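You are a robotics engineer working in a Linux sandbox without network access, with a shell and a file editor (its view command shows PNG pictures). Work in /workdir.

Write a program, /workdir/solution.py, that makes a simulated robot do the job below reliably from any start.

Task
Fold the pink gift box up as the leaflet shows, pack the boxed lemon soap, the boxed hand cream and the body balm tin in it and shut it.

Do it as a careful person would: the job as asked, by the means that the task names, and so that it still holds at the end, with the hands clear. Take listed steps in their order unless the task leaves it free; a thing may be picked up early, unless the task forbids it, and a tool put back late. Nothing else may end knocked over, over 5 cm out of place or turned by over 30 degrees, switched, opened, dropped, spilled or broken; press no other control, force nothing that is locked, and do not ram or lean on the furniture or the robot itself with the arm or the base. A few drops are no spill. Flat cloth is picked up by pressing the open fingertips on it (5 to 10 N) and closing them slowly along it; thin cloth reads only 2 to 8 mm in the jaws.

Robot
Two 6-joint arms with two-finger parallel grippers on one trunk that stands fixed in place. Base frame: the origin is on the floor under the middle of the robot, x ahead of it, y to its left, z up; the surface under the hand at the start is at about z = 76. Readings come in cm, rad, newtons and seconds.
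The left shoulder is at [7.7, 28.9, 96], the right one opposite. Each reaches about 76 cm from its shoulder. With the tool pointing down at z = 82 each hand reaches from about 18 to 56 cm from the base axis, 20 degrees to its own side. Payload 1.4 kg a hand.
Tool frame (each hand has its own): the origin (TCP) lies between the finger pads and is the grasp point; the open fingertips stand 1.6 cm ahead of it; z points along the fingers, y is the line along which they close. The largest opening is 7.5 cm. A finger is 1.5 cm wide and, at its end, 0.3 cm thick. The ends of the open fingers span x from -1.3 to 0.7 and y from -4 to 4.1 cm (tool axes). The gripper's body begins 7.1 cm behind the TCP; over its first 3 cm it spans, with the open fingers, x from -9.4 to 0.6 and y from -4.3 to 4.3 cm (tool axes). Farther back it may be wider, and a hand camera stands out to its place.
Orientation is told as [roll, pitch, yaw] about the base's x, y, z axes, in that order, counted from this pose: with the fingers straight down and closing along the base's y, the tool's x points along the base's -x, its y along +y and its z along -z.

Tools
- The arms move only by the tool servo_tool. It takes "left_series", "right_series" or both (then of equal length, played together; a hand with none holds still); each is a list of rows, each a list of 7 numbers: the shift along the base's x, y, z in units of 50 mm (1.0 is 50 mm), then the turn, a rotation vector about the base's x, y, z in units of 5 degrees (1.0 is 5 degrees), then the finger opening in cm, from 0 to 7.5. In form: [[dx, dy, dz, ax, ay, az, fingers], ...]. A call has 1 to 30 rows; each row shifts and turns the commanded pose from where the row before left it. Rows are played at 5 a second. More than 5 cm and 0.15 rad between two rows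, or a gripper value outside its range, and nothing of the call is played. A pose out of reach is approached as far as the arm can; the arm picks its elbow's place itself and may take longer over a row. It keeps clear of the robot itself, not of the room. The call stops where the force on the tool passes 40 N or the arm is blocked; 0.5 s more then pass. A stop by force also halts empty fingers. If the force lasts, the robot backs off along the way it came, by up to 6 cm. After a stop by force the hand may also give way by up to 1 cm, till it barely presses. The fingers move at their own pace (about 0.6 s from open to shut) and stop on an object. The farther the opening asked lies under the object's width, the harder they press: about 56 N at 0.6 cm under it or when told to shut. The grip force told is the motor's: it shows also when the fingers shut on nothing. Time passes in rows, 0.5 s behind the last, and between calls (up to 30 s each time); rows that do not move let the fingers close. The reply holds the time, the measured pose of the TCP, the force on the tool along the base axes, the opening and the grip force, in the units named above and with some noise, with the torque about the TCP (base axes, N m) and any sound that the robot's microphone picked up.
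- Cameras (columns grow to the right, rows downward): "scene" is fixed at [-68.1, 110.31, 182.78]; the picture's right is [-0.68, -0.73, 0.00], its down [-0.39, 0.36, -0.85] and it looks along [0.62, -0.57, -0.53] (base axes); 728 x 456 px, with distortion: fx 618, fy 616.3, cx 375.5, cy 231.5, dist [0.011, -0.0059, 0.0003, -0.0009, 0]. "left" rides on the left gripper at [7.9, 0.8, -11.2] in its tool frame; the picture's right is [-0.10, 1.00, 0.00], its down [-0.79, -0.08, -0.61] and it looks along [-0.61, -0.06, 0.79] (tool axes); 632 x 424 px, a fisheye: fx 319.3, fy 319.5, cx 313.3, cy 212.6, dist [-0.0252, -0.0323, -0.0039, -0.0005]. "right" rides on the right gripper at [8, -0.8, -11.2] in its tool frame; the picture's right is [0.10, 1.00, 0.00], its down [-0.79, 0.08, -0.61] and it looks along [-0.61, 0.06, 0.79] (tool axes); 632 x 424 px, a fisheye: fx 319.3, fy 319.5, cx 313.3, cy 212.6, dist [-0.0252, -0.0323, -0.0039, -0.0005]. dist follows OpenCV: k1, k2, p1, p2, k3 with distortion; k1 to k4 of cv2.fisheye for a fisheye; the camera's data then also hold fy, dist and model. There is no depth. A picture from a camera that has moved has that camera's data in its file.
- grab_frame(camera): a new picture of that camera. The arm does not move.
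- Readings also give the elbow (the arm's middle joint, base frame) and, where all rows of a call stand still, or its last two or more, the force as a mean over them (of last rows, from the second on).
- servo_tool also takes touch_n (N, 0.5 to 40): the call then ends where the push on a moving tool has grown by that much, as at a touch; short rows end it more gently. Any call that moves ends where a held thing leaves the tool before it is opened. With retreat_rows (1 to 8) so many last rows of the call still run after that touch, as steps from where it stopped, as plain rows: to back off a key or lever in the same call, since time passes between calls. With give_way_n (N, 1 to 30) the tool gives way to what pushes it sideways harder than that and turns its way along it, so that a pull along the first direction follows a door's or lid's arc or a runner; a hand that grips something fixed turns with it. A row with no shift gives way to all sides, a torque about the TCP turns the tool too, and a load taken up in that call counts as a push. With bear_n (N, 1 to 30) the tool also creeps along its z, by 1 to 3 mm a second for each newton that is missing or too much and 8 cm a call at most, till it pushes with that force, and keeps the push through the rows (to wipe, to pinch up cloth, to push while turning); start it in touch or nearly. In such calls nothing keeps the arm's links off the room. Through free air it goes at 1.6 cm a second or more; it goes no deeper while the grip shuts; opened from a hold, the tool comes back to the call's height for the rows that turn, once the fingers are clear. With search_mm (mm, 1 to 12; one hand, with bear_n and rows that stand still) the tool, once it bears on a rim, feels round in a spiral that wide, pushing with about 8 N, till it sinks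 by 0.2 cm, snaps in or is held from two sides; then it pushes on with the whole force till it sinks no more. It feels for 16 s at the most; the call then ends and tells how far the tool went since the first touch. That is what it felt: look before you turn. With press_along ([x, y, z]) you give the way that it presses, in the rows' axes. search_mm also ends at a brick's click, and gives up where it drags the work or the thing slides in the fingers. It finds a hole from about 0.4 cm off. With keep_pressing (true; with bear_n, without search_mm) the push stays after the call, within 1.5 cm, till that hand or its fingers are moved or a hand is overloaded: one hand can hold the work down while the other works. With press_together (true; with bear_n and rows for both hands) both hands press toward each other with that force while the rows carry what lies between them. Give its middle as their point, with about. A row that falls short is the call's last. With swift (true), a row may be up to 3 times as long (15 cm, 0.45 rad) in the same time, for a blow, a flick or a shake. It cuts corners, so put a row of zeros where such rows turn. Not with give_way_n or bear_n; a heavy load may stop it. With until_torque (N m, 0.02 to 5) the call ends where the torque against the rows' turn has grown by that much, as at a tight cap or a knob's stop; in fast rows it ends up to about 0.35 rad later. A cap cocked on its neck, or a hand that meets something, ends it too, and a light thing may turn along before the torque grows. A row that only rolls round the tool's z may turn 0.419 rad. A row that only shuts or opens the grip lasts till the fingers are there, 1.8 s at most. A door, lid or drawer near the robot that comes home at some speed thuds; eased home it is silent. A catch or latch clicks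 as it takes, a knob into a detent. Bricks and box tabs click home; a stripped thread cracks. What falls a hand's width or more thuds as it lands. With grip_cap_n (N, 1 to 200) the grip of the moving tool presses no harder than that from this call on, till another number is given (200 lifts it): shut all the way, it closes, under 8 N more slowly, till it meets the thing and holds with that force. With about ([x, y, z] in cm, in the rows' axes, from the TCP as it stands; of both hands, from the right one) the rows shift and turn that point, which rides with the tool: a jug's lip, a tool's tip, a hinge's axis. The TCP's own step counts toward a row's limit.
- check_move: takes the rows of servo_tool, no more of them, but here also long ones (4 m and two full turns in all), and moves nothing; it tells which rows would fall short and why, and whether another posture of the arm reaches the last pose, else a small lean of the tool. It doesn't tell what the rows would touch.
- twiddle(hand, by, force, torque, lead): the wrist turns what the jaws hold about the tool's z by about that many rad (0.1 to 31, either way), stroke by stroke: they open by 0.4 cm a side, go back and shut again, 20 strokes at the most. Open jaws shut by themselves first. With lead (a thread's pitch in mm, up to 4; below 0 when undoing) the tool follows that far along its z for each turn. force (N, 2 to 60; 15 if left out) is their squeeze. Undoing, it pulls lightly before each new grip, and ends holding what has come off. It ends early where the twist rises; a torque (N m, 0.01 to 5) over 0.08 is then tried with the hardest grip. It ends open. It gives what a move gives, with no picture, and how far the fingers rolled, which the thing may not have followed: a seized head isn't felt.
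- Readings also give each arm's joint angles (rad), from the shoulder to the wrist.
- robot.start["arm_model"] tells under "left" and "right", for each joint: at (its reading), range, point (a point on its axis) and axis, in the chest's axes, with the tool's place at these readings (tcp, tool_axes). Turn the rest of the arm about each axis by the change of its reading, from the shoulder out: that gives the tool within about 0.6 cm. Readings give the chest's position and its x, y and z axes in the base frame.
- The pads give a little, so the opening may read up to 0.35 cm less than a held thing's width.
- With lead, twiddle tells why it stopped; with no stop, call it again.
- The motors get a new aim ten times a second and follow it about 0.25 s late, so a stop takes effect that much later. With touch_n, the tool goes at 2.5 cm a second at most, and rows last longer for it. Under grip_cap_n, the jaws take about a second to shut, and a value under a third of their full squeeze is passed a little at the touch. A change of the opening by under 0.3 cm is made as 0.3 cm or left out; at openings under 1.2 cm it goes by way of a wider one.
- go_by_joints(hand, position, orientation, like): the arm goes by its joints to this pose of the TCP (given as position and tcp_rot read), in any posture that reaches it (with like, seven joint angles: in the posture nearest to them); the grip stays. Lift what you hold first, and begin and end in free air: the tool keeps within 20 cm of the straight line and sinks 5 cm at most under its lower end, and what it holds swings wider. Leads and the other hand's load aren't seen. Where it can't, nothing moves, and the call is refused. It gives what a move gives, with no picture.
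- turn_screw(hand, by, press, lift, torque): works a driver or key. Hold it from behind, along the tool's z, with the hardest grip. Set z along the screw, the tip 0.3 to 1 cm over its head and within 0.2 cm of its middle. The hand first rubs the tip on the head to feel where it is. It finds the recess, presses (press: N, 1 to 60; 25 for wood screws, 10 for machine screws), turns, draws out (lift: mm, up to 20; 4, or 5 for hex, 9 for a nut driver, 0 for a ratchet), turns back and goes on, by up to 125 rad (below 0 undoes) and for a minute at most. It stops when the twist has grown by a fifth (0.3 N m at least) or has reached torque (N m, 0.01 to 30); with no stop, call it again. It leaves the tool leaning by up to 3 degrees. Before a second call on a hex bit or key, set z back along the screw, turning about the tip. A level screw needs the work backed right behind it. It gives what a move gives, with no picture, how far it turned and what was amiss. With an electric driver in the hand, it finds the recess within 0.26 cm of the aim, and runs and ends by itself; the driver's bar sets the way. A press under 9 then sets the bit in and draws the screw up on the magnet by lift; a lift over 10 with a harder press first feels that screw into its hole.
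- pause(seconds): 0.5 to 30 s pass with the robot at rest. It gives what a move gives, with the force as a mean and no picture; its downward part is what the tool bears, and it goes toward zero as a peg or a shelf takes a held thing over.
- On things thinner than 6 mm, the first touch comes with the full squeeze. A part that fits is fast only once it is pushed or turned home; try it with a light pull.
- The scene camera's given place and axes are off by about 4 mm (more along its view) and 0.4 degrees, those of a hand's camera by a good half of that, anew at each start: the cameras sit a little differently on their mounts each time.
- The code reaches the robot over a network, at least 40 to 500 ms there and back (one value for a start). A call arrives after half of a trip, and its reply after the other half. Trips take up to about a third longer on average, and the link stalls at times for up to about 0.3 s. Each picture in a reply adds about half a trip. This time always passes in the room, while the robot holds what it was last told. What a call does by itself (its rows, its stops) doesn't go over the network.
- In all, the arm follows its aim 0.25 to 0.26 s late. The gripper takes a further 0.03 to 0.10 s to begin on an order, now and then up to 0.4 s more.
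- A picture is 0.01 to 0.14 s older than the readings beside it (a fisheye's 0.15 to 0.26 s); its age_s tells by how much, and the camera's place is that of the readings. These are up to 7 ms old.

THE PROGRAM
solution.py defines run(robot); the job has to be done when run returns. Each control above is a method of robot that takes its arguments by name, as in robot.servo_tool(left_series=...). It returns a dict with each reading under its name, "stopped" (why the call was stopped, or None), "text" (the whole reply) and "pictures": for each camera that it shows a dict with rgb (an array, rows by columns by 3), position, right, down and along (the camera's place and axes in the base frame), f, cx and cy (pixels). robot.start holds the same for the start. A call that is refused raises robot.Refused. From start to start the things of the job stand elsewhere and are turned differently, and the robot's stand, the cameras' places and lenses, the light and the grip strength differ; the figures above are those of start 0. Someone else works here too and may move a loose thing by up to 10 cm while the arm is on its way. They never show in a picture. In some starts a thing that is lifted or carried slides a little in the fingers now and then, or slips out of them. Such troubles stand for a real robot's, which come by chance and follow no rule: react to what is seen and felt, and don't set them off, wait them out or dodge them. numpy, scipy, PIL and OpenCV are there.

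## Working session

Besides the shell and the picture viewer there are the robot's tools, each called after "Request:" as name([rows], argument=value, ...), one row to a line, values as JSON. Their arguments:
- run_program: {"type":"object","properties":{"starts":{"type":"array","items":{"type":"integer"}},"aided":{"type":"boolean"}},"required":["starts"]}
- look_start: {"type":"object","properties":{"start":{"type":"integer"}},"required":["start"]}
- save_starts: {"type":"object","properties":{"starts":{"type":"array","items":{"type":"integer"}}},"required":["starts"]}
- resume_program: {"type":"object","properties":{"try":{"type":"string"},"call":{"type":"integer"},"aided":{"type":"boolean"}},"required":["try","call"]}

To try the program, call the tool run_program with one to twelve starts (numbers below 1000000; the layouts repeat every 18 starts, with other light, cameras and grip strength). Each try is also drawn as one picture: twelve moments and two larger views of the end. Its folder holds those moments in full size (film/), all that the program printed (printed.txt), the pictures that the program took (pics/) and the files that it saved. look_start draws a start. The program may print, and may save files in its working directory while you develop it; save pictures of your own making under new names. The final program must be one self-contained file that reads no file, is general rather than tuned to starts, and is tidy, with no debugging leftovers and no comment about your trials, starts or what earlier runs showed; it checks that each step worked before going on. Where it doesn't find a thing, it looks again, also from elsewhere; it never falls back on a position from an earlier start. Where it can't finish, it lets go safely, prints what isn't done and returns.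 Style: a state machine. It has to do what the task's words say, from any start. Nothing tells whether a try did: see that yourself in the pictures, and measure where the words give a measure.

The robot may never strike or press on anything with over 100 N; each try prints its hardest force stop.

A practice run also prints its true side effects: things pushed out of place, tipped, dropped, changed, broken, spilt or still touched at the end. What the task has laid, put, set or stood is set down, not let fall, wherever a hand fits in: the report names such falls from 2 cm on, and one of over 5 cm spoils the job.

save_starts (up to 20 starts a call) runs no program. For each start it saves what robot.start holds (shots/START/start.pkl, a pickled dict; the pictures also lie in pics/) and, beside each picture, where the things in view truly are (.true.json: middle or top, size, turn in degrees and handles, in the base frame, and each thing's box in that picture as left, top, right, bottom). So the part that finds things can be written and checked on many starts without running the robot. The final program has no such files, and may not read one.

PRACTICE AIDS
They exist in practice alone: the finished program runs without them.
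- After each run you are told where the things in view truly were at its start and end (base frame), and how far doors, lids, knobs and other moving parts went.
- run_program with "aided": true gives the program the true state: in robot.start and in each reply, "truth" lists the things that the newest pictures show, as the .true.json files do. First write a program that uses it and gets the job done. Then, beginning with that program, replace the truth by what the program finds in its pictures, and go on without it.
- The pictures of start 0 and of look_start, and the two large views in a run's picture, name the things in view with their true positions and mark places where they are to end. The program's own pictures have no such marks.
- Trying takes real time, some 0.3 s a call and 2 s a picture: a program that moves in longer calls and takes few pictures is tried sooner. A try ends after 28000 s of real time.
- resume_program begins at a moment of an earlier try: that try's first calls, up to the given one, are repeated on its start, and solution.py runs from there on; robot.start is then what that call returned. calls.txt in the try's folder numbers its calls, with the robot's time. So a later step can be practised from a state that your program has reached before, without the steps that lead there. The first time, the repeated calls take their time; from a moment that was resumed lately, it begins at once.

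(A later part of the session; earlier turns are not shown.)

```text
truly, at the start (base frame, cm): pink gift box middle [26.3, 5.5, 76.1], turned -175.0 degrees; boxed lemon soap middle [49.7, -7.5, 78.3], turned 83.0 degrees; pink gift box inside top [26.3, 5.3, 76.3], turned -175.0 degrees; boxed hand cream middle [52.0, 6.3, 78.3], turned 83.0 degrees; body balm tin middle [54.0, 18.7, 78.2], turned 81.0 degrees; pink gift box lid middle [28.1, -16.4, 76.1], turned to 0.0 degrees (shut 90.0, open 0.0); pink gift box back wall middle [27.2, -5.7, 76.1], turned to -0.0 degrees (shut 90.0, open 0.0); pink gift box left lid wing middle [38.8, -15.8, 76.1], turned to 0.0 degrees (shut 90.0, open 0.0); pink gift box left back ear middle [38.9, -4.7, 76.1], turned to 0.0 degrees (shut 90.0, open 0.0); pink gift box left front ear middle [37.0, 17.7, 76.1], turned to -0.0 degrees (shut 90.0, open 0.0); pink gift box inner wall middle [24.9, 22.4, 76.1], turned to -0.0 degrees (shut 90.0, open 0.0); pink gift box wall top middle [25.1, 19.6, 76.1], turned to -0.0 degrees (shut 90.0, open 0.0); pink gift box front wall middle [25.3, 16.7, 76.1], turned to -0.0 degrees (shut 90.0, open 0.0); pink gift box lid flap middle [29.0, -26.6, 76.1], turned to 0.0 degrees (shut 90.0, open 0.0); pink gift box right lid wing middle [17.5, -17.6, 76.1], turned to 0.0 degrees (shut 90.0, open 0.0); pink gift box right back ear middle [15.6, -6.6, 76.1], turned to 0.0 degrees (shut 90.0, open 0.0)
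truly, at the end (base frame, cm): pink gift box middle [33.1, -1.9, 76.1], turned 179.0 degrees; pink gift box wall top middle [33.2, 6.4, 81.3], turned to 83.4 degrees (shut 90.0, open 0.0); pink gift box right front ear middle [26.9, 6.5, 78.7], turned to 89.6 degrees (shut 90.0, open 0.0); pink gift box front wall middle [33.2, 6.8, 78.7], turned to 89.5 degrees (shut 90.0, open 0.0); pink gift box inner wall middle [33.2, 6.0, 78.8], turned to 95.7 degrees (shut 90.0, open 0.0); pink gift box lid flap middle [33.2, 5.7, 78.9], turned to 88.9 degrees (shut 90.0, open 0.0); pink gift box right lid wing middle [24.3, -2.0, 79.1], turned to 89.4 degrees (shut 90.0, open 0.0); pink gift box right side middle [23.9, -1.8, 78.7], turned to 89.3 degrees (shut 90.0, open 0.0); pink gift box lid middle [33.1, -2.4, 81.1], turned to 91.2 degrees (shut 90.0, open 0.0); gift box leaflet middle [38.8, 48.6, 89.3], turned -81.0 degrees; pink gift box back wall middle [32.9, -10.6, 78.7], turned to 89.7 degrees (shut 90.0, open 0.0); pink gift box right back ear middle [26.6, -10.2, 78.7], turned to 89.6 degrees (shut 90.0, open 0.0); pink gift box left side middle [42.2, -2.1, 78.7], turned to 89.3 degrees (shut 90.0, open 0.0); gift board middle [52.1, 4.8, 76.5], turned 82.0 degrees; rubber mallet middle [58.0, -48.5, 78.9], turned 2.0 degrees; eye pencil middle [61.9, -6.8, 83.5], turned -89.0 degrees
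truly, parts that move: pink gift box lid turns from 90 (shut) to 0 (open) degrees: 0 at the start, -2 to 91.2 on the way, 91.2 at the end; pink gift box back wall turns from 90 (shut) to 0 (open) degrees: -0 at the start, -1.9 to 90.5 on the way, 89.7 at the end; pink gift box left lid wing turns from 90 (shut) to 0 (open) degrees: 0 at the start, -0.1 to 155.3 on the way, 90.2 at the end; pink gift box left back ear turns from 90 (shut) to 0 (open) degrees: 0 at the start, -24.9 to 150.3 on the way, 89.6 at the end; pink gift box left front ear turns from 90 (shut) to 0 (open) degrees: -0 at the start, -24.9 to 150.1 on the way, 89.6 at the end; pink gift box inner wall turns from 90 (shut) to 0 (open) degrees: -0 at the start, -0 to 130 on the way, 95.7 at the end; pink gift box wall top turns from 90 (shut) to 0 (open) degrees: -0 at the start, -0 to 86.5 on the way, 83.4 at the end; pink gift box front wall turns from 90 (shut) to 0 (open) degrees: -0 at the start, -0.1 to 90.6 on the way, 89.5 at the end

start 1108: the program ran to its end; ended at 1225 s after 579 calls; force stops 0; side effects: none; picture: runs/119_start1108/film.png
truly, at the start (base frame, cm): pink gift box middle [37.6, 6.0, 76.1], turned 151.0 degrees; boxed lemon soap middle [62.5, 15.8, 78.3], turned -86.0 degrees; pink gift box inside top [37.5, 5.9, 76.3], turned 151.0 degrees; boxed hand cream middle [62.9, 1.8, 78.3], turned -86.0 degrees; body balm tin middle [63.2, -10.7, 78.2], turned -88.0 degrees; pink gift box right front ear middle [32.8, 21.5, 76.1], turned to -0.0 degrees (shut 90.0, open 0.0); pink gift box lid middle [26.9, -13.1, 76.1], turned to -0.0 degrees (shut 90.0, open 0.0); pink gift box left lid wing middle [36.0, -18.6, 76.1], turned to 0.0 degrees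 (shut 90.0, open 0.0); pink gift box back wall middle [32.1, -3.8, 76.1], turned to -0.0 degrees (shut 90.0, open 0.0); pink gift box front wall middle [43.0, 15.8, 76.1], turned to -0.0 degrees (shut 90.0, open 0.0); pink gift box wall top middle [44.4, 18.3, 76.1], turned to -0.0 degrees (shut 90.0, open 0.0); pink gift box right side middle [27.3, 11.7, 76.1], turned to 0.0 degrees (shut 90.0, open 0.0); pink gift box left back ear middle [42.3, -9.5, 76.1], turned to 0.0 degrees (shut 90.0, open 0.0); pink gift box inner wall middle [45.8, 20.8, 76.1], turned to -0.0 degrees (shut 90.0, open 0.0); pink gift box lid flap middle [21.9, -22.1, 76.1], turned to 0.0 degrees (shut 90.0, open 0.0); pink gift box right lid wing middle [17.4, -8.2, 76.1], turned to 0.0 degrees (shut 90.0, open 0.0)
truly, at the end (base frame, cm): pink gift box middle [32.8, -2.7, 76.1], turned 179.0 degrees; pink gift box wall top middle [33.0, 5.7, 81.3], turned to 81.9 degrees (shut 90.0, open 0.0); pink gift box right front ear middle [26.8, 5.8, 78.7], turned to 89.6 degrees (shut 90.0, open 0.0); pink gift box front wall middle [33.0, 6.0, 78.7], turned to 89.5 degrees (shut 90.0, open 0.0); pink gift box inner wall middle [33.0, 5.3, 78.8], turned to 97.3 degrees (shut 90.0, open 0.0); pink gift box right lid wing middle [24.2, -2.7, 79.0], turned to 92.3 degrees (shut 90.0, open 0.0); pink gift box right side middle [23.6, -2.5, 78.7], turned to 89.4 degrees (shut 90.0, open 0.0); pink gift box lid middle [32.8, -3.2, 81.0], turned to 91.7 degrees (shut 90.0, open 0.0); pink gift box back wall middle [32.6, -11.3, 78.7], turned to 89.8 degrees (shut 90.0, open 0.0); pink gift box right back ear middle [26.3, -10.9, 78.7], turned to 89.6 degrees (shut 90.0, open 0.0); pink gift box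 left side middle [42.0, -2.9, 78.7], turned to 89.4 degrees (shut 90.0, open 0.0); gift box leaflet middle [43.0, 52.0, 89.3], turned -83.0 degrees
truly, parts that move: pink gift box right front ear turns from 90 (shut) to 0 (open) degrees: -0 at the start, -19.4 to 150.5 on the way, 89.6 at the end; pink gift box lid turns from 90 (shut) to 0 (open) degrees: -0 at the start, -2 to 91.7 on the way, 91.7 at the end; pink gift box left lid wing turns from 90 (shut) to 0 (open) degrees: 0 at the start, -1.1 to 154.7 on the way, 89.8 at the end; pink gift box back wall turns from 90 (shut) to 0 (open) degrees: -0 at the start, -1.9 to 90.5 on the way, 89.8 at the end; pink gift box front wall turns from 90 (shut) to 0 (open) degrees: -0 at the start, -0.2 to 91.1 on the way, 89.5 at the end; pink gift box wall top turns from 90 (shut) to 0 (open) degrees: -0 at the start, -0.5 to 83.9 on the way, 81.9 at the end; pink gift box right side turns from 90 (shut) to 0 (open) degrees: 0 at the start, 0 to 143.2 on the way, 89.4 at the end; pink gift box left back ear turns from 90 (shut) to 0 (open) degrees: 0 at the start, -12.7 to 150.2 on the way, 89.6 at the end

start 1109: the program ran to its end; ended at 1037 s after 572 calls; force stops 0; side effects: none; picture: runs/119_start1109/film.png
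truly, at the start (base frame, cm): pink gift box middle [30.2, -13.5, 76.1], turned -169.0 degrees; boxed lemon soap middle [53.9, 2.3, 78.3], turned -89.0 degrees; pink gift box inside top [30.2, -13.7, 76.3], turned -169.0 degrees; boxed hand cream middle [53.7, -11.7, 78.3], turned -89.0 degrees; body balm tin middle [53.5, -24.2, 78.2], turned -91.0 degrees; pink gift box inner wall middle [27.0, 3.1, 76.1], turned to -0.0 degrees (shut 90.0, open 0.0); pink gift box wall top middle [27.6, 0.3, 76.1], turned to -0.0 degrees (shut 90.0, open 0.0); pink gift box back wall middle [32.3, -24.6, 76.1], turned to -0.0 degrees (shut 90.0, open 0.0); pink gift box front wall middle [28.1, -2.5, 76.1], turned to -0.0 degrees (shut 90.0, open 0.0); pink gift box right back ear middle [20.8, -26.7, 76.1], turned to 0.0 degrees (shut 90.0, open 0.0); pink gift box lid middle [34.3, -35.1, 76.1], turned to 0.0 degrees (shut 90.0, open 0.0); pink gift box right lid wing middle [23.9, -37.4, 76.1], turned to 0.0 degrees (shut 90.0, open 0.0); pink gift box left front ear middle [39.6, -0.3, 76.1], turned to -0.0 degrees (shut 90.0, open 0.0); pink gift box right front ear middle [16.6, -4.7, 76.1], turned to -0.0 degrees (shut 90.0, open 0.0); pink gift box left back ear middle [43.8, -22.3, 76.1], turned to 0.0 degrees (shut 90.0, open 0.0); pink gift box right side middle [18.7, -15.7, 76.1], turned to 0.0 degrees (shut 90.0, open 0.0)
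truly, at the end (base frame, cm): pink gift box middle [33.6, -5.8, 76.1], turned -179.0 degrees; pink gift box wall top middle [33.4, 2.5, 81.3], turned to 85.7 degrees (shut 90.0, open 0.0); pink gift box right front ear middle [27.1, 2.3, 78.7], turned to 89.6 degrees (shut 90.0, open 0.0); pink gift box front wall middle [33.3, 2.8, 78.7], turned to 89.5 degrees (shut 90.0, open 0.0); pink gift box inner wall middle [33.4, 2.1, 78.8], turned to 93.4 degrees (shut 90.0, open 0.0); gift box leaflet middle [37.8, 42.2, 89.3], turned -75.0 degrees; pink gift box back wall middle [33.8, -14.5, 78.7], turned to 89.8 degrees (shut 90.0, open 0.0); pink gift box right back ear middle [27.4, -14.3, 78.7], turned to 89.6 degrees (shut 90.0, open 0.0); pink gift box right side middle [24.4, -6.1, 78.7], turned to 89.4 degrees (shut 90.0, open 0.0); pink gift box right lid wing middle [24.8, -6.3, 79.0], turned to 88.9 degrees (shut 90.0, open 0.0); pink gift box lid middle [33.6, -6.4, 81.0], turned to 91.9 degrees (shut 90.0, open 0.0); pink gift box left side middle [42.7, -5.6, 78.7], turned to 89.4 degrees (shut 90.0, open 0.0); eye pencil middle [61.9, -16.8, 83.5], turned -89.0 degrees; gift board middle [54.1, -10.3, 76.5], turned -92.0 degrees; lip crayon middle [64.4, -16.7, 82.7], turned -91.0 degrees; blusher brush middle [66.4, -17.1, 83.3], turned -89.0 degrees
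truly, parts that move: pink gift box inner wall turns from 90 (shut) to 0 (open) degrees: -0 at the start, -0 to 127.2 on the way, 93.4 at the end; pink gift box wall top turns from 90 (shut) to 0 (open) degrees: -0 at the start, -0.4 to 88.6 on the way, 85.7 at the end; pink gift box back wall turns from 90 (shut) to 0 (open) degrees: -0 at the start, -2 to 90.5 on the way, 89.8 at the end; pink gift box front wall turns from 90 (shut) to 0 (open) degrees: -0 at the start, -0.2 to 90.7 on the way, 89.5 at the end; pink gift box right back ear turns from 90 (shut) to 0 (open) degrees: 0 at the start, -20.6 to 149.5 on the way, 89.6 at the end; pink gift box lid turns from 90 (shut) to 0 (open) degrees: 0 at the start, -2.4 to 91.9 on the way, 91.9 at the end; pink gift box right lid wing turns from 90 (shut) to 0 (open) degrees: 0 at the start, -0.1 to 153.7 on the way, 88.9 at the end; pink gift box left front ear turns from 90 (shut) to 0 (open) degrees: -0 at the start, -24.6 to 149.5 on the way, 89.6 at the end

start 1110: the program ran to its end; ended at 1191 s after 591 calls; force stops 1, the hardest at 40 N; side effects: none; picture: runs/119_start1110/film.png
truly, at the start (base frame, cm): pink gift box middle [33.8, -4.4, 76.1], turned 158.0 degrees; boxed lemon soap middle [54.6, -5.2, 78.3], turned -90.0 degrees; pink gift box inside top [33.7, -4.5, 76.3], turned 158.0 degrees; boxed hand cream middle [54.1, -19.2, 78.3], turned -90.0 degrees; body balm tin middle [53.6, -31.7, 78.2], turned -92.0 degrees; pink gift box right front ear middle [27.3, 10.5, 76.1], turned to -0.0 degrees (shut 90.0, open 0.0); pink gift box lid middle [25.5, -24.6, 76.1], turned to 0.0 degrees (shut 90.0, open 0.0); pink gift box left lid wing middle [35.2, -29.0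, 76.1], turned to 0.0 degrees (shut 90.0, open 0.0); pink gift box right side middle [23.0, 0.1, 76.1], turned to 0.0 degrees (shut 90.0, open 0.0); pink gift box back wall middle [29.5, -14.8, 76.1], turned to -0.0 degrees (shut 90.0, open 0.0); pink gift box left back ear middle [40.4, -19.2, 76.1], turned to 0.0 degrees (shut 90.0, open 0.0); pink gift box front wall middle [38.1, 6.0, 76.1], turned to -0.0 degrees (shut 90.0, open 0.0); pink gift box wall top middle [39.2, 8.7, 76.1], turned to -0.0 degrees (shut 90.0, open 0.0); pink gift box inner wall middle [40.3, 11.3, 76.1], turned to -0.0 degrees (shut 90.0, open 0.0); pink gift box lid flap middle [21.6, -34.1, 76.1], turned to 0.0 degrees (shut 90.0, open 0.0); pink gift box right lid wing middle [15.5, -20.9, 76.1], turned to 0.0 degrees (shut 90.0, open 0.0)
truly, at the end (base frame, cm): pink gift box middle [33.3, -8.0, 76.1], turned 172.0 degrees; pink gift box wall top middle [34.5, 0.3, 81.3], turned to 83.1 degrees (shut 90.0, open 0.0); pink gift box back wall middle [32.1, -16.6, 78.7], turned to 89.8 degrees (shut 90.0, open 0.0); pink gift box front wall middle [34.6, 0.6, 78.7], turned to 89.5 degrees (shut 90.0, open 0.0); pink gift box inner wall middle [34.5, -0.1, 78.8], turned to 96.0 degrees (shut 90.0, open 0.0); pink gift box right back ear middle [25.9, -15.4, 78.7], turned to 89.6 degrees (shut 90.0, open 0.0); gift box leaflet middle [39.2, 43.9, 89.3], turned -100.0 degrees; pink gift box right side middle [24.2, -6.7, 78.7], turned to 89.4 degrees (shut 90.0, open 0.0); pink gift box right lid wing middle [24.6, -7.0, 79.1], turned to 89.3 degrees (shut 90.0, open 0.0); pink gift box lid middle [33.2, -8.5, 81.1], turned to 91.6 degrees (shut 90.0, open 0.0); pink gift box left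 lid wing middle [41.9, -9.5, 79.1], turned to 89.7 degrees (shut 90.0, open 0.0); pink gift box left side middle [42.4, -9.3, 78.7], turned to 89.4 degrees (shut 90.0, open 0.0); gift board middle [54.2, -17.7, 76.5], turned -92.0 degrees
truly, parts that move: pink gift box right front ear turns from 90 (shut) to 0 (open) degrees: -0 at the start, -21 to 151.6 on the way, 89.6 at the end; pink gift box lid turns from 90 (shut) to 0 (open) degrees: 0 at the start, -0.8 to 91.6 on the way, 91.6 at the end; pink gift box left lid wing turns from 90 (shut) to 0 (open) degrees: 0 at the start, -0.6 to 154.8 on the way, 89.7 at the end; pink gift box right side turns from 90 (shut) to 0 (open) degrees: 0 at the start, 0 to 143.8 on the way, 89.4 at the end; pink gift box back wall turns from 90 (shut) to 0 (open) degrees: -0 at the start, -2 to 90.5 on the way, 89.8 at the end; pink gift box left back ear turns from 90 (shut) to 0 (open) degrees: 0 at the start, -24.6 to 150.5 on the way, 89.6 at the end; pink gift box front wall turns from 90 (shut) to 0 (open) degrees: -0 at the start, -0.1 to 90.6 on the way, 89.5 at the end; pink gift box wall top turns from 90 (shut) to 0 (open) degrees: -0 at the start, -0.1 to 85.8 on the way, 83.1 at the end
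Setback: stopped in row 4 (right hand): the force on the tool passed its limit at 40 N (the readings are from after the stop); the commanded pose is now the measured one.
Setback: stopped in row 3 (right hand): the held thing left the tool; the commanded pose is now the measured one.

start 1111: the program ran to its end; ended at 1026 s after 566 calls; force stops 0; side effects: none; picture: runs/119_start1111/film.png
truly, at the start (base frame, cm): pink gift box middle [31.8, 6.3, 76.1], turned 156.0 degrees; boxed lemon soap middle [56.9, 12.6, 78.3], turned -93.0 degrees; pink gift box inside top [31.8, 6.1, 76.3], turned 156.0 degrees; boxed hand cream middle [55.8, -1.4, 78.3], turned -93.0 degrees; body balm tin middle [54.8, -13.8, 78.2], turned -95.0 degrees; pink gift box wall top middle [37.7, 19.1, 76.1], turned to -0.0 degrees (shut 90.0, open 0.0); pink gift box left lid wing middle [32.3, -18.4, 76.1], turned to 0.0 degrees (shut 90.0, open 0.0); pink gift box front wall middle [36.5, 16.5, 76.1], turned to -0.0 degrees (shut 90.0, open 0.0); pink gift box inner wall middle [38.9, 21.7, 76.1], turned to -0.0 degrees (shut 90.0, open 0.0); pink gift box lid middle [22.7, -13.7, 76.1], turned to -0.0 degrees (shut 90.0, open 0.0); pink gift box right front ear middle [25.9, 21.4, 76.1], turned to -0.0 degrees (shut 90.0, open 0.0); pink gift box left back ear middle [37.8, -8.7, 76.1], turned to 0.0 degrees (shut 90.0, open 0.0); pink gift box back wall middle [27.2, -3.9, 76.1], turned to -0.0 degrees (shut 90.0, open 0.0); pink gift box lid flap middle [18.5, -23.0, 76.1], turned to 0.0 degrees (shut 90.0, open 0.0); pink gift box right side middle [21.2, 11.2, 76.1], turned to 0.0 degrees (shut 90.0, open 0.0); pink gift box left front ear middle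 [47.1, 11.7, 76.1], turned to -0.0 degrees (shut 90.0, open 0.0)
truly, at the end (base frame, cm): pink gift box middle [33.1, -2.4, 76.1], turned 179.0 degrees; pink gift box wall top middle [33.2, 6.0, 81.3], turned to 84.2 degrees (shut 90.0, open 0.0); pink gift box right front ear middle [27.0, 6.1, 78.7], turned to 89.6 degrees (shut 90.0, open 0.0); pink gift box front wall middle [33.3, 6.3, 78.7], turned to 89.5 degrees (shut 90.0, open 0.0); pink gift box inner wall middle [33.2, 5.6, 78.8], turned to 94.9 degrees (shut 90.0, open 0.0); pink gift box lid flap middle [33.2, 5.2, 78.9], turned to 89.1 degrees (shut 90.0, open 0.0); pink gift box right lid wing middle [24.3, -2.4, 79.1], turned to 88.9 degrees (shut 90.0, open 0.0); pink gift box right side middle [23.9, -2.2, 78.7], turned to 89.3 degrees (shut 90.0, open 0.0); pink gift box lid middle [33.1, -2.9, 81.1], turned to 91.1 degrees (shut 90.0, open 0.0); pink gift box back wall middle [32.9, -11.1, 78.7], turned to 89.8 degrees (shut 90.0, open 0.0); pink gift box right back ear middle [26.6, -10.6, 78.7], turned to 89.6 degrees (shut 90.0, open 0.0); gift box leaflet middle [43.0, 47.9, 89.3], turned -91.0 degrees; pink gift box left side middle [42.3, -2.6, 78.7], turned to 89.3 degrees (shut 90.0, open 0.0); gift board middle [55.9, 0.1, 76.5], turned -95.0 degrees
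truly, parts that move: pink gift box wall top turns from 90 (shut) to 0 (open) degrees: -0 at the start, -0 to 87.4 on the way, 84.2 at the end; pink gift box left lid wing turns from 90 (shut) to 0 (open) degrees: 0 at the start, -0.3 to 154.1 on the way, 89.3 at the end; pink gift box front wall turns from 90 (shut) to 0 (open) degrees: -0 at the start, -0.1 to 90.8 on the way, 89.5 at the end; pink gift box inner wall turns from 90 (shut) to 0 (open) degrees: -0 at the start, -0 to 127 on the way, 94.9 at the end; pink gift box lid turns from 90 (shut) to 0 (open) degrees: -0 at the start, -1.7 to 91.1 on the way, 91.1 at the end; pink gift box right front ear turns from 90 (shut) to 0 (open) degrees: -0 at the start, -21.7 to 150.1 on the way, 89.6 at the end; pink gift box left back ear turns from 90 (shut) to 0 (open) degrees: 0 at the start, -27.9 to 149.8 on the way, 89.6 at the end; pink gift box back wall turns from 90 (shut) to 0 (open) degrees: -0 at the start, -2 to 90.5 on the way, 89.8 at the end

start 1112: the program ran to its end; ended at 1161 s after 606 calls; force stops 1, the hardest at 40 N; side effects: none; picture: runs/119_start1112/film.png
truly, at the start (base frame, cm): pink gift box middle [39.0, -9.6, 76.1], turned 170.0 degrees; boxed lemon soap middle [61.9, 11.3, 78.3], turned -91.0 degrees; pink gift box inside top [38.9, -9.8, 76.3], turned 170.0 degrees; boxed hand cream middle [61.1, -2.7, 78.3], turned -91.0 degrees; body balm tin middle [60.5, -15.2, 78.2], turned -93.0 degrees; pink gift box back wall middle [36.9, -20.7, 76.1], turned to -0.0 degrees (shut 90.0, open 0.0); pink gift box right back ear middle [25.4, -18.5, 76.1], turned to 0.0 degrees (shut 90.0, open 0.0); pink gift box right front ear middle [29.5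, 3.5, 76.1], turned to -0.0 degrees (shut 90.0, open 0.0); pink gift box lid middle [35.0, -31.2, 76.1], turned to 0.0 degrees (shut 90.0, open 0.0); pink gift box right lid wing middle [24.4, -29.6, 76.1], turned to 0.0 degrees (shut 90.0, open 0.0); pink gift box right side middle [27.4, -7.5, 76.1], turned to 0.0 degrees (shut 90.0, open 0.0); pink gift box left back ear middle [48.4, -22.8, 76.1], turned to 0.0 degrees (shut 90.0, open 0.0); pink gift box wall top middle [41.5, 4.2, 76.1], turned to -0.0 degrees (shut 90.0, open 0.0); pink gift box front wall middle [41.0, 1.4, 76.1], turned to -0.0 degrees (shut 90.0, open 0.0); pink gift box inner wall middle [42.0, 7.0, 76.1], turned to -0.0 degrees (shut 90.0, open 0.0); pink gift box left lid wing middle [45.4, -33.5, 76.1], turned to 0.0 degrees (shut 90.0, open 0.0)
truly, at the end (base frame, cm): pink gift box middle [32.7, -6.5, 76.1], turned -178.0 degrees; pink gift box wall top middle [32.3, 1.9, 81.3], turned to 81.5 degrees (shut 90.0, open 0.0); pink gift box right front ear middle [26.1, 1.6, 78.7], turned to 89.6 degrees (shut 90.0, open 0.0); pink gift box front wall middle [32.3, 2.2, 78.7], turned to 89.5 degrees (shut 90.0, open 0.0); pink gift box inner wall middle [32.3, 1.5, 78.8], turned to 97.6 degrees (shut 90.0, open 0.0); pink gift box back wall middle [33.0, -15.1, 78.7], turned to 89.9 degrees (shut 90.0, open 0.0); pink gift box right back ear middle [26.7, -15.1, 78.7], turned to 89.6 degrees (shut 90.0, open 0.0); pink gift box right lid wing middle [23.9, -7.1, 79.1], turned to 88.9 degrees (shut 90.0, open 0.0); pink gift box right side middle [23.5, -6.9, 78.7], turned to 89.3 degrees (shut 90.0, open 0.0); pink gift box lid middle [32.7, -7.0, 81.1], turned to 91.2 degrees (shut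 90.0, open 0.0); gift box leaflet middle [44.6, 47.3, 89.3], turned -102.0 degrees; pink gift box left lid wing middle [41.3, -6.3, 79.1], turned to 92.6 degrees (shut 90.0, open 0.0); pink gift box left side middle [41.8, -6.1, 78.7], turned to 89.3 degrees (shut 90.0, open 0.0)
truly, parts that move: pink gift box back wall turns from 90 (shut) to 0 (open) degrees: -0 at the start, -2 to 90.5 on the way, 89.9 at the end; pink gift box right back ear turns from 90 (shut) to 0 (open) degrees: 0 at the start, -18.9 to 151.1 on the way, 89.6 at the end; pink gift box right front ear turns from 90 (shut) to 0 (open) degrees: -0 at the start, -19 to 151.3 on the way, 89.6 at the end; pink gift box lid turns from 90 (shut) to 0 (open) degrees: 0 at the start, -0.8 to 91.2 on the way, 91.2 at the end; pink gift box right lid wing turns from 90 (shut) to 0 (open) degrees: 0 at the start, 0 to 153.4 on the way, 88.9 at the end; pink gift box right side turns from 90 (shut) to 0 (open) degrees: 0 at the start, 0 to 143.1 on the way, 89.3 at the end; pink gift box left back ear turns from 90 (shut) to 0 (open) degrees: 0 at the start, -28.8 to 146.3 on the way, 89.6 at the end; pink gift box wall top turns from 90 (shut) to 0 (open) degrees: -0 at the start, -0.2 to 84.4 on the way, 81.5 at the end
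Setback: stopped in row 4 (right hand): the force on the tool passed its limit at 40 N (the readings are from after the stop); the commanded pose is now the measured one.

start 1113: the program ran to its end; ended at 2328 s after 1034 calls; force stops 1, the hardest at 40 N; side effects: none; picture: runs/119_start1113/film.png
truly, at the start (base frame, cm): pink gift box middle [35.4, 8.5, 76.1], turned 168.0 degrees; boxed lemon soap middle [57.7, 16.4, 78.3], turned -92.0 degrees; pink gift box inside top [35.3, 8.4, 76.3], turned 168.0 degrees; boxed hand cream middle [56.7, 2.4, 78.3], turned -92.0 degrees; body balm tin middle [55.9, -10.1, 78.2], turned -94.0 degrees; pink gift box right side middle [23.9, 10.9, 76.1], turned to 0.0 degrees (shut 90.0, open 0.0); pink gift box right lid wing middle [20.4, -11.1, 76.1], turned to 0.0 degrees (shut 90.0, open 0.0); pink gift box lid middle [30.9, -12.9, 76.1], turned to 0.0 degrees (shut 90.0, open 0.0); pink gift box back wall middle [33.1, -2.5, 76.1], turned to -0.0 degrees (shut 90.0, open 0.0); pink gift box right front ear middle [26.2, 21.9, 76.1], turned to -0.0 degrees (shut 90.0, open 0.0); pink gift box right back ear middle [21.7, 0.0, 76.1], turned to 0.0 degrees (shut 90.0, open 0.0); pink gift box front wall middle [37.7, 19.5, 76.1], turned to -0.0 degrees (shut 90.0, open 0.0); pink gift box wall top middle [38.2, 22.3, 76.1], turned to -0.0 degrees (shut 90.0, open 0.0); pink gift box inner wall middle [38.8, 25.1, 76.1], turned to -0.0 degrees (shut 90.0, open 0.0); pink gift box lid flap middle [28.9, -23.0, 76.1], turned to 0.0 degrees (shut 90.0, open 0.0); pink gift box left lid wing middle [41.3, -15.4, 76.1], turned to 0.0 degrees (shut 90.0, open 0.0)
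truly, at the end (base frame, cm): pink gift box middle [32.1, 14.5, 76.1], turned 175.0 degrees; boxed lemon soap middle [57.7, 16.4, 78.3], turned -92.0 degrees; pink gift box inside top [32.1, 14.3, 76.3], turned 175.0 degrees; boxed hand cream middle [36.8, 13.2, 77.6], turned -95.0 degrees; body balm tin middle [49.1, -8.7, 77.2], turned -10.0 degrees; pink gift box right front ear middle [26.6, 23.3, 78.7], turned to 89.6 degrees (shut 90.0, open 0.0); pink gift box wall top middle [32.8, 22.8, 81.3], turned to 86.6 degrees (shut 90.0, open 0.0); pink gift box front wall middle [32.9, 23.1, 78.7], turned to 89.4 degrees (shut 90.0, open 0.0); pink gift box inner wall middle [32.8, 22.4, 78.8], turned to 92.6 degrees (shut 90.0, open 0.0); pink gift box right side middle [23.0, 15.3, 78.7], turned to 89.6 degrees (shut 90.0, open 0.0); pink gift box left front ear middle [39.1, 22.3, 78.8], turned to 89.6 degrees (shut 90.0, open 0.0); pink gift box lid flap middle [29.9, -10.5, 91.7], turned to 56.9 degrees (shut 90.0, open 0.0); pink gift box right back ear middle [25.1, 6.6, 78.7], turned to 87.1 degrees (shut 90.0, open 0.0); pink gift box left side middle [41.3, 13.7, 78.7], turned to 89.0 degrees (shut 90.0, open 0.0); gift box leaflet middle [40.6, 54.0, 89.3], turned -97.0 degrees; pink gift box right lid wing middle [21.9, -2.7, 86.2], turned to 89.3 degrees (shut 90.0, open 0.0)
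truly, parts that move: pink gift box right side turns from 90 (shut) to 0 (open) degrees: 0 at the start, 0 to 143.7 on the way, 89.6 at the end; pink gift box right lid wing turns from 90 (shut) to 0 (open) degrees: 0 at the start, 0 to 153.4 on the way, 89.3 at the end; pink gift box lid turns from 90 (shut) to 0 (open) degrees: 0 at the start, -1.5 to 14.7 on the way, -0.2 at the end; pink gift box back wall turns from 90 (shut) to 0 (open) degrees: -0 at the start, -2 to 42.3 on the way, 39.1 at the end; pink gift box right front ear turns from 90 (shut) to 0 (open) degrees: -0 at the start, -20.5 to 150.3 on the way, 89.6 at the end; pink gift box right back ear turns from 90 (shut) to 0 (open) degrees: 0 at the start, -20.4 to 149.6 on the way, 87.1 at the end; pink gift box front wall turns from 90 (shut) to 0 (open) degrees: -0 at the start, -0.2 to 90.7 on the way, 89.4 at the end; pink gift box wall top turns from 90 (shut) to 0 (open) degrees: -0 at the start, -0.3 to 88.4 on the way, 86.6 at the end
Setback: stopped in row 3 (right hand): the force on the tool passed its limit at 40 N (the readings are from after the stop); the commanded pose is now the measured one.
Setback: stopped in row 28 (right hand): the held thing left the tool; the commanded pose is now the measured one.
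Setback: the body balm tin is not seen.
Setback: the body balm tin is not seen.
Setback: the body balm tin is not seen.
Setback: the body balm tin is not seen.
Setback: the body balm tin is not seen.
Setback: the body balm tin is not seen.
Setback: the body balm tin is not seen.
Setback: the body balm tin is not seen.
Setback: the body balm tin is not seen.
Stopped: packing the body balm tin was tried 12 times. Not done: the goods are packed; the lid is shut.

start 1114: the program ran to its end; ended at 1119 s after 621 calls; force stops 0; side effects: none; picture: runs/119_start1114/film.png
truly, at the start (base frame, cm): pink gift box middle [29.8, -14.9, 76.1], turned -160.0 degrees; boxed lemon soap middle [56.6, 7.1, 78.3], turned -85.0 degrees; pink gift box inside top [29.9, -15.1, 76.3], turned -160.0 degrees; boxed hand cream middle [57.4, -6.9, 78.3], turned -85.0 degrees; body balm tin middle [58.0, -19.3, 78.2], turned -87.0 degrees; pink gift box back wall middle [33.8, -25.5, 76.1], turned to -0.0 degrees (shut 90.0, open 0.0); pink gift box inner wall middle [23.9, 0.9, 76.1], turned to 0.0 degrees (shut 90.0, open 0.0); pink gift box wall top middle [24.9, -1.7, 76.1], turned to -0.0 degrees (shut 90.0, open 0.0); pink gift box right back ear middle [22.8, -29.5, 76.1], turned to 0.0 degrees (shut 90.0, open 0.0); pink gift box front wall middle [25.9, -4.4, 76.1], turned to -0.0 degrees (shut 90.0, open 0.0); pink gift box left front ear middle [36.8, -0.3, 76.1], turned to -0.0 degrees (shut 90.0, open 0.0); pink gift box lid middle [37.5, -35.5, 76.1], turned to 0.0 degrees (shut 90.0, open 0.0); pink gift box right side middle [18.8, -19.0, 76.1], turned to 0.0 degrees (shut 90.0, open 0.0); pink gift box left back ear middle [44.7, -21.3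, 76.1], turned to 0.0 degrees (shut 90.0, open 0.0); pink gift box right lid wing middle [27.6, -39.5, 76.1], turned to 0.0 degrees (shut 90.0, open 0.0); pink gift box left side middle [40.8, -10.8, 76.1], turned to 0.0 degrees (shut 90.0, open 0.0)
truly, at the end (base frame, cm): pink gift box middle [33.7, -6.4, 76.1], turned -178.0 degrees; pink gift box wall top middle [33.4, 2.0, 81.3], turned to 81.9 degrees (shut 90.0, open 0.0); pink gift box right front ear middle [27.2, 1.8, 78.7], turned to 89.6 degrees (shut 90.0, open 0.0); pink gift box front wall middle [33.4, 2.3, 78.7], turned to 89.5 degrees (shut 90.0, open 0.0); pink gift box inner wall middle [33.4, 1.6, 78.8], turned to 97.2 degrees (shut 90.0, open 0.0); gift box leaflet middle [45.3, 37.7, 89.3], turned -85.0 degrees; pink gift box back wall middle [34.0, -15.0, 78.7], turned to 89.7 degrees (shut 90.0, open 0.0); pink gift box right back ear middle [27.6, -14.9, 78.7], turned to 89.6 degrees (shut 90.0, open 0.0); pink gift box right side middle [24.5, -6.6, 78.7], turned to 89.4 degrees (shut 90.0, open 0.0); pink gift box right lid wing middle [25.0, -6.9, 79.0], turned to 89.4 degrees (shut 90.0, open 0.0); pink gift box lid middle [33.7, -6.9, 81.0], turned to 92.0 degrees (shut 90.0, open 0.0); pink gift box left side middle [42.9, -6.1, 78.7], turned to 89.4 degrees (shut 90.0, open 0.0); eye pencil middle [66.9, -16.8, 83.5], turned -89.0 degrees
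truly, parts that move: pink gift box back wall turns from 90 (shut) to 0 (open) degrees: -0 at the start, -2 to 90.5 on the way, 89.7 at the end; pink gift box inner wall turns from 90 (shut) to 0 (open) degrees: 0 at the start, 0 to 126.8 on the way, 97.2 at the end; pink gift box wall top turns from 90 (shut) to 0 (open) degrees: -0 at the start, -0 to 84.9 on the way, 81.9 at the end; pink gift box right back ear turns from 90 (shut) to 0 (open) degrees: 0 at the start, -18.8 to 149.6 on the way, 89.6 at the end; pink gift box front wall turns from 90 (shut) to 0 (open) degrees: -0 at the start, -0.1 to 91.1 on the way, 89.5 at the end; pink gift box left front ear turns from 90 (shut) to 0 (open) degrees: -0 at the start, -25.2 to 147.5 on the way, 89.6 at the end; pink gift box lid turns from 90 (shut) to 0 (open) degrees: 0 at the start, -2.6 to 92 on the way, 92 at the end; pink gift box right side turns from 90 (shut) to 0 (open) degrees: 0 at the start, 0 to 143.1 on the way, 89.4 at the end
Setback: stopped in row 3 (right hand): the held thing left the tool; the commanded pose is now the measured one.

start 1115: the program ran to its end; ended at 1164 s after 565 calls; force stops 0; side effects: none; picture: runs/119_start1115/film.png
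truly, at the start (base frame, cm): pink gift box middle [38.4, -7.7, 76.1], turned -173.0 degrees; boxed lemon soap middle [59.6, -1.6, 78.3], turned -79.0 degrees; pink gift box inside top [38.4, -7.8, 76.3], turned -173.0 degrees; boxed hand cream middle [61.8, -15.4, 78.3], turned -79.0 degrees; body balm tin middle [63.9, -27.7, 78.2], turned -81.0 degrees; pink gift box right front ear middle [25.5, 2.2, 76.1], turned to -0.0 degrees (shut 90.0, open 0.0); pink gift box right back ear middle [28.1, -20.1, 76.1], turned to 0.0 degrees (shut 90.0, open 0.0); pink gift box back wall middle [39.7, -18.8, 76.1], turned to -0.0 degrees (shut 90.0, open 0.0); pink gift box wall top middle [36.7, 6.4, 76.1], turned to -0.0 degrees (shut 90.0, open 0.0); pink gift box front wall middle [37.1, 3.5, 76.1], turned to -0.0 degrees (shut 90.0, open 0.0); pink gift box right lid wing middle [30.4, -31.0, 76.1], turned to 0.0 degrees (shut 90.0, open 0.0); pink gift box inner wall middle [36.4, 9.2, 76.1], turned to -0.0 degrees (shut 90.0, open 0.0); pink gift box lid middle [40.9, -29.4, 76.1], turned to 0.0 degrees (shut 90.0, open 0.0); pink gift box right side middle [26.7, -9.0, 76.1], turned to 0.0 degrees (shut 90.0, open 0.0); pink gift box left back ear middle [51.3, -17.4, 76.1], turned to 0.0 degrees (shut 90.0, open 0.0); pink gift box left lid wing middle [51.6, -28.5, 76.1], turned to 0.0 degrees (shut 90.0, open 0.0)
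truly, at the end (base frame, cm): pink gift box middle [33.0, -6.3, 76.1], turned -178.0 degrees; pink gift box wall top middle [32.7, 2.1, 81.3], turned to 80.4 degrees (shut 90.0, open 0.0); pink gift box right front ear middle [26.5, 1.8, 78.7], turned to 89.6 degrees (shut 90.0, open 0.0); pink gift box front wall middle [32.7, 2.4, 78.7], turned to 89.5 degrees (shut 90.0, open 0.0); pink gift box inner wall middle [32.7, 1.7, 78.9], turned to 98.7 degrees (shut 90.0, open 0.0); pink gift box back wall middle [33.3, -14.9, 78.7], turned to 89.8 degrees (shut 90.0, open 0.0); pink gift box right back ear middle [27.0, -14.8, 78.7], turned to 89.6 degrees (shut 90.0, open 0.0); pink gift box right side middle [23.9, -6.6, 78.7], turned to 89.4 degrees (shut 90.0, open 0.0); pink gift box right lid wing middle [24.3, -6.8, 79.0], turned to 89.2 degrees (shut 90.0, open 0.0); pink gift box lid middle [33.0, -6.8, 81.0], turned to 91.7 degrees (shut 90.0, open 0.0); gift box leaflet middle [47.4, 42.1, 89.3], turned -96.0 degrees; pink gift box left lid wing middle [41.7, -6.2, 79.0], turned to 90.1 degrees (shut 90.0, open 0.0); pink gift box left side middle [42.2, -5.9, 78.7], turned to 89.4 degrees (shut 90.0, open 0.0); gift board middle [61.6, -13.9, 76.5], turned -81.0 degrees
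truly, parts that move: pink gift box right front ear turns from 90 (shut) to 0 (open) degrees: -0 at the start, -18.6 to 150.6 on the way, 89.6 at the end; pink gift box right back ear turns from 90 (shut) to 0 (open) degrees: 0 at the start, -18.5 to 149.9 on the way, 89.6 at the end; pink gift box back wall turns from 90 (shut) to 0 (open) degrees: -0 at the start, -1.9 to 90.5 on the way, 89.8 at the end; pink gift box wall top turns from 90 (shut) to 0 (open) degrees: -0 at the start, -0.1 to 82.2 on the way, 80.4 at the end; pink gift box front wall turns from 90 (shut) to 0 (open) degrees: -0 at the start, -0.1 to 90.6 on the way, 89.5 at the end; pink gift box right lid wing turns from 90 (shut) to 0 (open) degrees: 0 at the start, 0 to 153.6 on the way, 89.2 at the end; pink gift box inner wall turns from 90 (shut) to 0 (open) degrees: -0 at the start, -0 to 128.3 on the way, 98.7 at the end; pink gift box lid turns from 90 (shut) to 0 (open) degrees: 0 at the start, -1.9 to 91.7 on the way, 91.7 at the end
```

```bash
cd /workdir; ls runs/119_start1113/pics/*.png | xargs -n1 basename | tail -120 | tr '\n' ' '; cat dev/sheet.py; cat src/g_pack.py
```

```text
625_right.png 627_right.png 629_right.png 630_left.png 631_right.png 636_left.png 640_right.png 644_left.png 648_right.png 652_left.png 656_right.png 660_left.png 665_left.png 669_left.png 671_left.png 673_left.png 675_left.png 679_right.png 681_right.png 683_right.png 684_left.png 685_right.png 689_left.png 693_right.png 698_left.png 702_right.png 706_left.png 710_right.png 714_left.png 718_left.png 722_left.png 724_left.png 726_left.png 728_left.png 733_right.png 735_right.png 737_right.png 738_left.png 739_right.png 743_left.png 747_right.png 751_left.png 755_right.png 759_left.png 763_right.png 768_left.png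 772_left.png 776_left.png 778_left.png 780_left.png 782_left.png 786_right.png 788_right.png 790_right.png 791_left.png 792_right.png 796_left.png 800_right.png 805_left.png 809_right.png 813_left.png 817_right.png 821_left.png 825_left.png 829_left.png 831_left.png 833_left.png 835_left.png 839_right.png 842_right.png 844_right.png 845_left.png 846_right.png 850_left.png 854_right.png 858_left.png 862_right.png 866_left.png 870_right.png 874_left.png 878_left.png 883_left.png 885_left.png 887_left.png 889_left.png 893_right.png 895_right.png 897_right.png 898_left.png 899_right.png 903_left.png 907_right.png 911_left.png 915_right.png 919_left.png 923_right.png 928_left.png 932_left.png 936_left.png 938_left.png 940_left.png 942_left.png 946_right.png 948_right.png 950_right.png 951_left.png 952_right.png 956_left.png 960_right.png 964_left.png 968_right.png 973_left.png 977_right.png 981_left.png 985_left.png 989_left.png 991_left.png 993_left.png 995_left.png 999_right.png import sys, glob, os
from PIL import Image, ImageDraw
run=sys.argv[1]; starts=sys.argv[2:]
W,H=316,212
cols=2
sheet=Image.new('RGB',(W*3*cols,H*((len(starts)+cols-1)//cols)))
for i,s in enumerate(starts):
    pics=sorted(glob.glob(f'/workdir/runs/{run}_start{s}/pics/*.png'))
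    film=sorted(glob.glob(f'/workdir/runs/{run}_start{s}/film/*.png'))
    for j,p in enumerate([pics[-4],pics[-3],pics[-1]]):
        im=Image.open(p).convert('RGB').resize((W,H))
        ImageDraw.Draw(im).text((3,3),s+' '+os.path.basename(p),fill='yellow')
        sheet.paste(im,(((i%cols)*3+j)*W,(i//cols)*H))
sheet.save('/tmp/a.png')


# ---------------------------------------------------------------- packing

GRASP_HEIGHT, CARRY_HEIGHT = .7, 8.
SPOTS = {CREAM: ((5, 0, 90),), TIN: tuple((-2.8, 3.5, a) for a in range(0, 180, 30)), SOAP: ((-2.5, -3.8, 0), (-3.3, -3.2, 90))}
OTHER_SPOTS = tuple(itertools.product(np.arange(-4.5, 5, 1.5), np.arange(-5, 5, 1.5), (0, 90)))
TABLE_SPOTS = tuple(itertools.product((14, 16, 18), range(-24, 25, 4), range(0, 180, 30)))
FREE_FLOOR = np.array([(-7.6, -8), (7.6, 6.9)])


class Grasp(NamedTuple):
    """How an arm is to take a good (base frame) and where it is to set it down (the box's axes)."""
    arm: Arm
    tip: np.ndarray
    R: np.ndarray
    spot: Goal

    def resembles(self, arm, tip, R):
        return arm is self.arm and norm(tip - self.tip) < 2.5 and norm(rotvec(R @ self.R.T)) < .45


def grasp_axes(azimuth, across, along):
    """A hand that closes across some direction, tipped across and along that direction (degrees)."""
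    return rz(rad(azimuth)) @ rx(rad(across)) @ ry(rad(along)) @ DOWN


def on_free_floor(box, good, pose):
    """Whether a good lies in the box where neither the wings nor the flap will meet it."""
    points = box.local(good.outline(pose))
    return (points[:, :2] > FREE_FLOOR[0]).all() and (points[:, :2] < FREE_FLOOR[1]).all() and points[:, 2].max() < 4.4


def under_lid(box, good, pose):
    u, v, _ = box.local(good.outline(pose)).T
    return not is_tipped(pose) and ((np.abs(u) < 12) & (-31 < v) & (v < -9)).any()


def at_own_spot(box, good, pose):
    return any(norm(box.local(pose[:3])[:2] - (u, v)) < 2 and (good.round or abs(np.sin(pose[3] - box.state[2] - rad(angle))) < .3)
               for u, v, angle in SPOTS[good])


def distance_from_arms(pose):
    return min(norm(pose[:2] - SHOULDER[h]) for h in HANDS)


def things_around(bot, good):
    card = bot.box.surface(rims=True)
    return np.vstack([balls(card[card[:, 2] > TABLE + .6], .14), TRUNK,
                      *(b for name, b in bot.things.items() if name not in (good.name, 'strip'))])


def find_spot(bot, arm, good, along, things, spots):
    """The roomiest of these spots at which a hand that is tipped so far can set the good down, or None."""
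    box, others = bot.box, np.vstack([b for name, b in bot.things.items() if name != good.name] + [TRUNK])
    card, found = box.surface(), []
    for u, v, angle in spots:
        pose = np.r_[box.world(vec(u, v, .3)), box.state[2] + rad(angle)]
        body, at = good.balls(pose)[:, :3], vec(u, v, .3 + GRASP_HEIGHT)
        handy = norm(pose[:2] - SHOULDER[arm.name]) < 48 and cdist(body, card).min() > 3.5
        if (handy or on_free_floor(box, good, pose)) and cdist(body, others[:, :3]).min() > 2.9:
            for R in (grasp_axes(angle + flip, 0, along) for flip in (0, 180)):
                postures, margins = zip(*(arm.solve(at + rise * UP, R) for rise in (0, 3, 7)))
                if min(margins) > .13:
                    gap = min(arm.gap(q, good.size[1] + 1, things) for q in postures)
                    found.append((min(gap, 1.3) + .1 * min(*margins, .5), Goal(at, R)))
    room, spot = max(found, key=lambda entry: entry[0], default=(0, None))
    return spot if room > .45 else None


def behind_leaflet(arm, tip, R):
    """Whether the leaflet would bar the way of a hand that draws back from some pose."""
    back = tip + 5 * UP + 4 * unit(np.r_[SHOULDER[arm.name] - tip[:2], 0])
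    return 'leaflet' in arm.bot.things and arm.gap(arm.reach(back, R)[0], OPEN, arm.bot.things['leaflet']) < .3


def plan_grasp(bot, good, pose, like=None, tried=()):
    """The most upright way to take a good and put it in the box or, from far off, nearer by; None if there is none.

    It is to be like one earlier grasp, if that is given, and unlike those that have been tried twice in vain.
    """
    arms, least_margin, least_gap = ([like.arm], .05, 0) if like else (bot.arms, .08, .3)
    things, tip, opening = things_around(bot, good), good.placed(GRASP_HEIGHT * UP, pose), min(OPEN, good.size[1] + 2)
    tip[2] = max(tip[2], TABLE + GRASP_HEIGHT)
    azimuths = range(0, 360, 15 if good.round else 180)
    most = 0 if good.round else deg(np.arctan(1.6 / good.size[1]))
    choices = ([(SPOTS[good], 0)] + [(OTHER_SPOTS, 50)] * int(not on_free_floor(bot.box, good, pose))
               + [(TABLE_SPOTS, 7)] * int(distance_from_arms(pose) > 51))
    ways = [way for way in itertools.product(range(-24, 25, 3), range(-40, 41, 5), choices) if abs(way[0]) <= most]
    spot_for = functools.lru_cache(None)(lambda arm, along, spots: find_spot(bot, arm, good, along, things, spots))
    for across, along, (spots, _) in sorted(ways, key=lambda way: abs(way[0]) + .3 * abs(way[1]) + way[2][1]):
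        found = []
        for arm, azimuth in itertools.product(arms, azimuths):
            R = attitude(pose) @ grasp_axes(azimuth, across, along)
            postures, margins = zip(*(arm.reach(tip + rise * UP, R) for rise in (0, 5)))
            if (min(margins) > least_margin and (not like or like.resembles(arm, tip, R))
                    and sum(grasp.resembles(arm, tip, R) for grasp in tried) < 2
                    and R[2, 2] < -.68 and abs(R[2, 1]) < rad(most + 10)
                    and (hand_corners(opening)[8:] @ R.T + tip)[:, 2].min() > TABLE + 1.5
                    and min(arm.gap(q, opening, things) for q in postures) > least_gap
                    and (like or not behind_leaflet(arm, tip, R)) and spot_for(arm, along, spots)):
                found.append((min(margins), Grasp(arm, tip, R, spot_for(arm, along, spots))))
        if found:
            return max(found, key=lambda entry: entry[0])[1]
    return None


def in_box_axes(box, tip, R):
    return Goal(box.local(tip), box.axes.T @ R)


def raised(goal, height):
    return goal._replace(at=goal.at + height * UP)


def pack_good(bot, good, pose, grasp):
    """Take a good from where the hand hovers over it, and set it down in the box."""
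    arm, width, spot = grasp.arm, good.size[1], grasp.spot
    goal = in_box_axes(bot.box, grasp.tip, grasp.R)

    def check_hold():
        if abs(arm.width - width) > .8:
            raise Setback(f'the {good.name} is not in the fingers')

    del bot.things[good.name]
    arm.follow(raised(goal, 2.5), speed=2, repeats=1)
    arm.follow(goal, speed=1.5, tolerance=.3, repeats=2)
    arm.grip(SHUT, 25, rows=6)
    check_hold()
    arm.load, arm.grasp = (good.outline(pose) - grasp.tip) @ grasp.R, goal
    arm.move(raised(goal, 2.5), speed=1)
    check_hold()
    places = ([raised(goal, 6).at] if is_tipped(pose) else
              [vec(*goal.at[:2] - 3 * unit(way[:2]), max(CARRY_HEIGHT, goal.at[2] + 3)) for way in (goal.at, U + V, V, U - V)])
    arm.move(Goal(max(places, key=lambda at: min(.3, arm.gap(arm.solve(at, goal.R)[0], width, bot.fixtures()))), goal.R), speed=2)
    check_hold()
    arm.fly(vec(*spot.at[:2], CARRY_HEIGHT), spot.R, floor=CARRY_HEIGHT - 1)
    check_hold()
    before = bot.box.place
    arm.glance()
    if norm(bot.box.place - before) > 1:
        arm.fly(vec(*spot.at[:2], CARRY_HEIGHT), spot.R, floor=CARRY_HEIGHT - 1)
    arm.follow(raised(spot, 6), raised(spot, 3), speed=2, repeats=1)
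    arm.follow(spot, speed=1, repeats=1)
    check_hold()
    arm.load = arm.load[:0]
    arm.grip(width + 1, rows=3)
    arm.move(raised(spot, 7), speed=2.5)


def stroke(bot, good, start, end, force=0.):
    """Take the shut fingertips of the hand that has room for it from one place to another (base frame), pressing down."""
    things = things_around(bot, good)
    for lean, yaw, arm in itertools.product(range(10, 56, 5), (90, -90, 0), bot.arms[::1 if start[1] > 0 else -1]):
        away = start[:2] - SHOULDER[arm.name]
        R = rz(np.arctan2(away[1], away[0])) @ hand(yaw, lean)
        postures, margins = zip(*(arm.reach(p, R) for p in (start + 4 * UP, start, end)))
        if min(margins) > .08 and min(arm.gap(q, SHUT, things) for q in postures) > 0:
            start, end = (in_box_axes(bot.box, p, R) for p in (start, end))
            goals = [Goal(at, start.R, -force * UP) for at in np.linspace(start.at, end.at, 4)]
            bot.other(arm).park()
            arm.fly(*raised(start, 4)[:2], opening=SHUT)
            arm.follow(raised(start, 2.5), start, repeats=2)
            if force:
                arm.move(*goals, speed=.5)
            else:
                arm.follow(*goals[1:], repeats=1)
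            arm.move(Goal(end.at + .2 * (start.at - end.at) + UP, end.R), raised(end, 7))
            return arm
    raise Setback(f'no hand gets at the {good.name}')


def draw_nearer(bot, good, pose):
    """Hook a fingertip behind one end of a good and draw that end toward the robot."""
    toward = unit(np.r_[SHOULDER[LEFT if pose[1] > 0 else RIGHT] - pose[:2], 0])
    along = polar(U, V, deg(pose[3]))
    along *= np.sign(along @ toward) * (not good.round)
    behind = unit(-toward + (toward @ along) * along)
    start = pose[:3] + along * (good.size[0] / 2 - 1.2) + behind * (good.size[1] / 2 + 1.5) + UP
    return stroke(bot, good, start, start - behind * (1.5 + .5 * good.size[0]))


def slide_free(bot, good, pose):
    """Press on a good that leans, stands on edge or lies close to something, and draw it to where it can lie free."""
    axes, things, body = attitude(pose), things_around(bot, good), good.balls(pose)[:, :3]
    middle = pose[:3] + good.size[2] / 2 * UP
    downhill = unit(axes[:, 0 if good is CREAM else 2] * (U + V))
    travels = (5 * downhill, -5 * downhill) if is_tipped(pose) else 2.5 * CIRCLE
    travel = max(travels, key=lambda way: (cdist(body + way, things[:, :3]) - things[:, 3]).min())
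    top = middle + (np.array(good.size) / 2 / (np.abs(axes[2]) + 1e-6)).min() * UP
    return stroke(bot, good, top, vec(*(top + travel)[:2], TABLE + good.size[2] + .3 if is_tipped(pose) else top[2]), 5)
```

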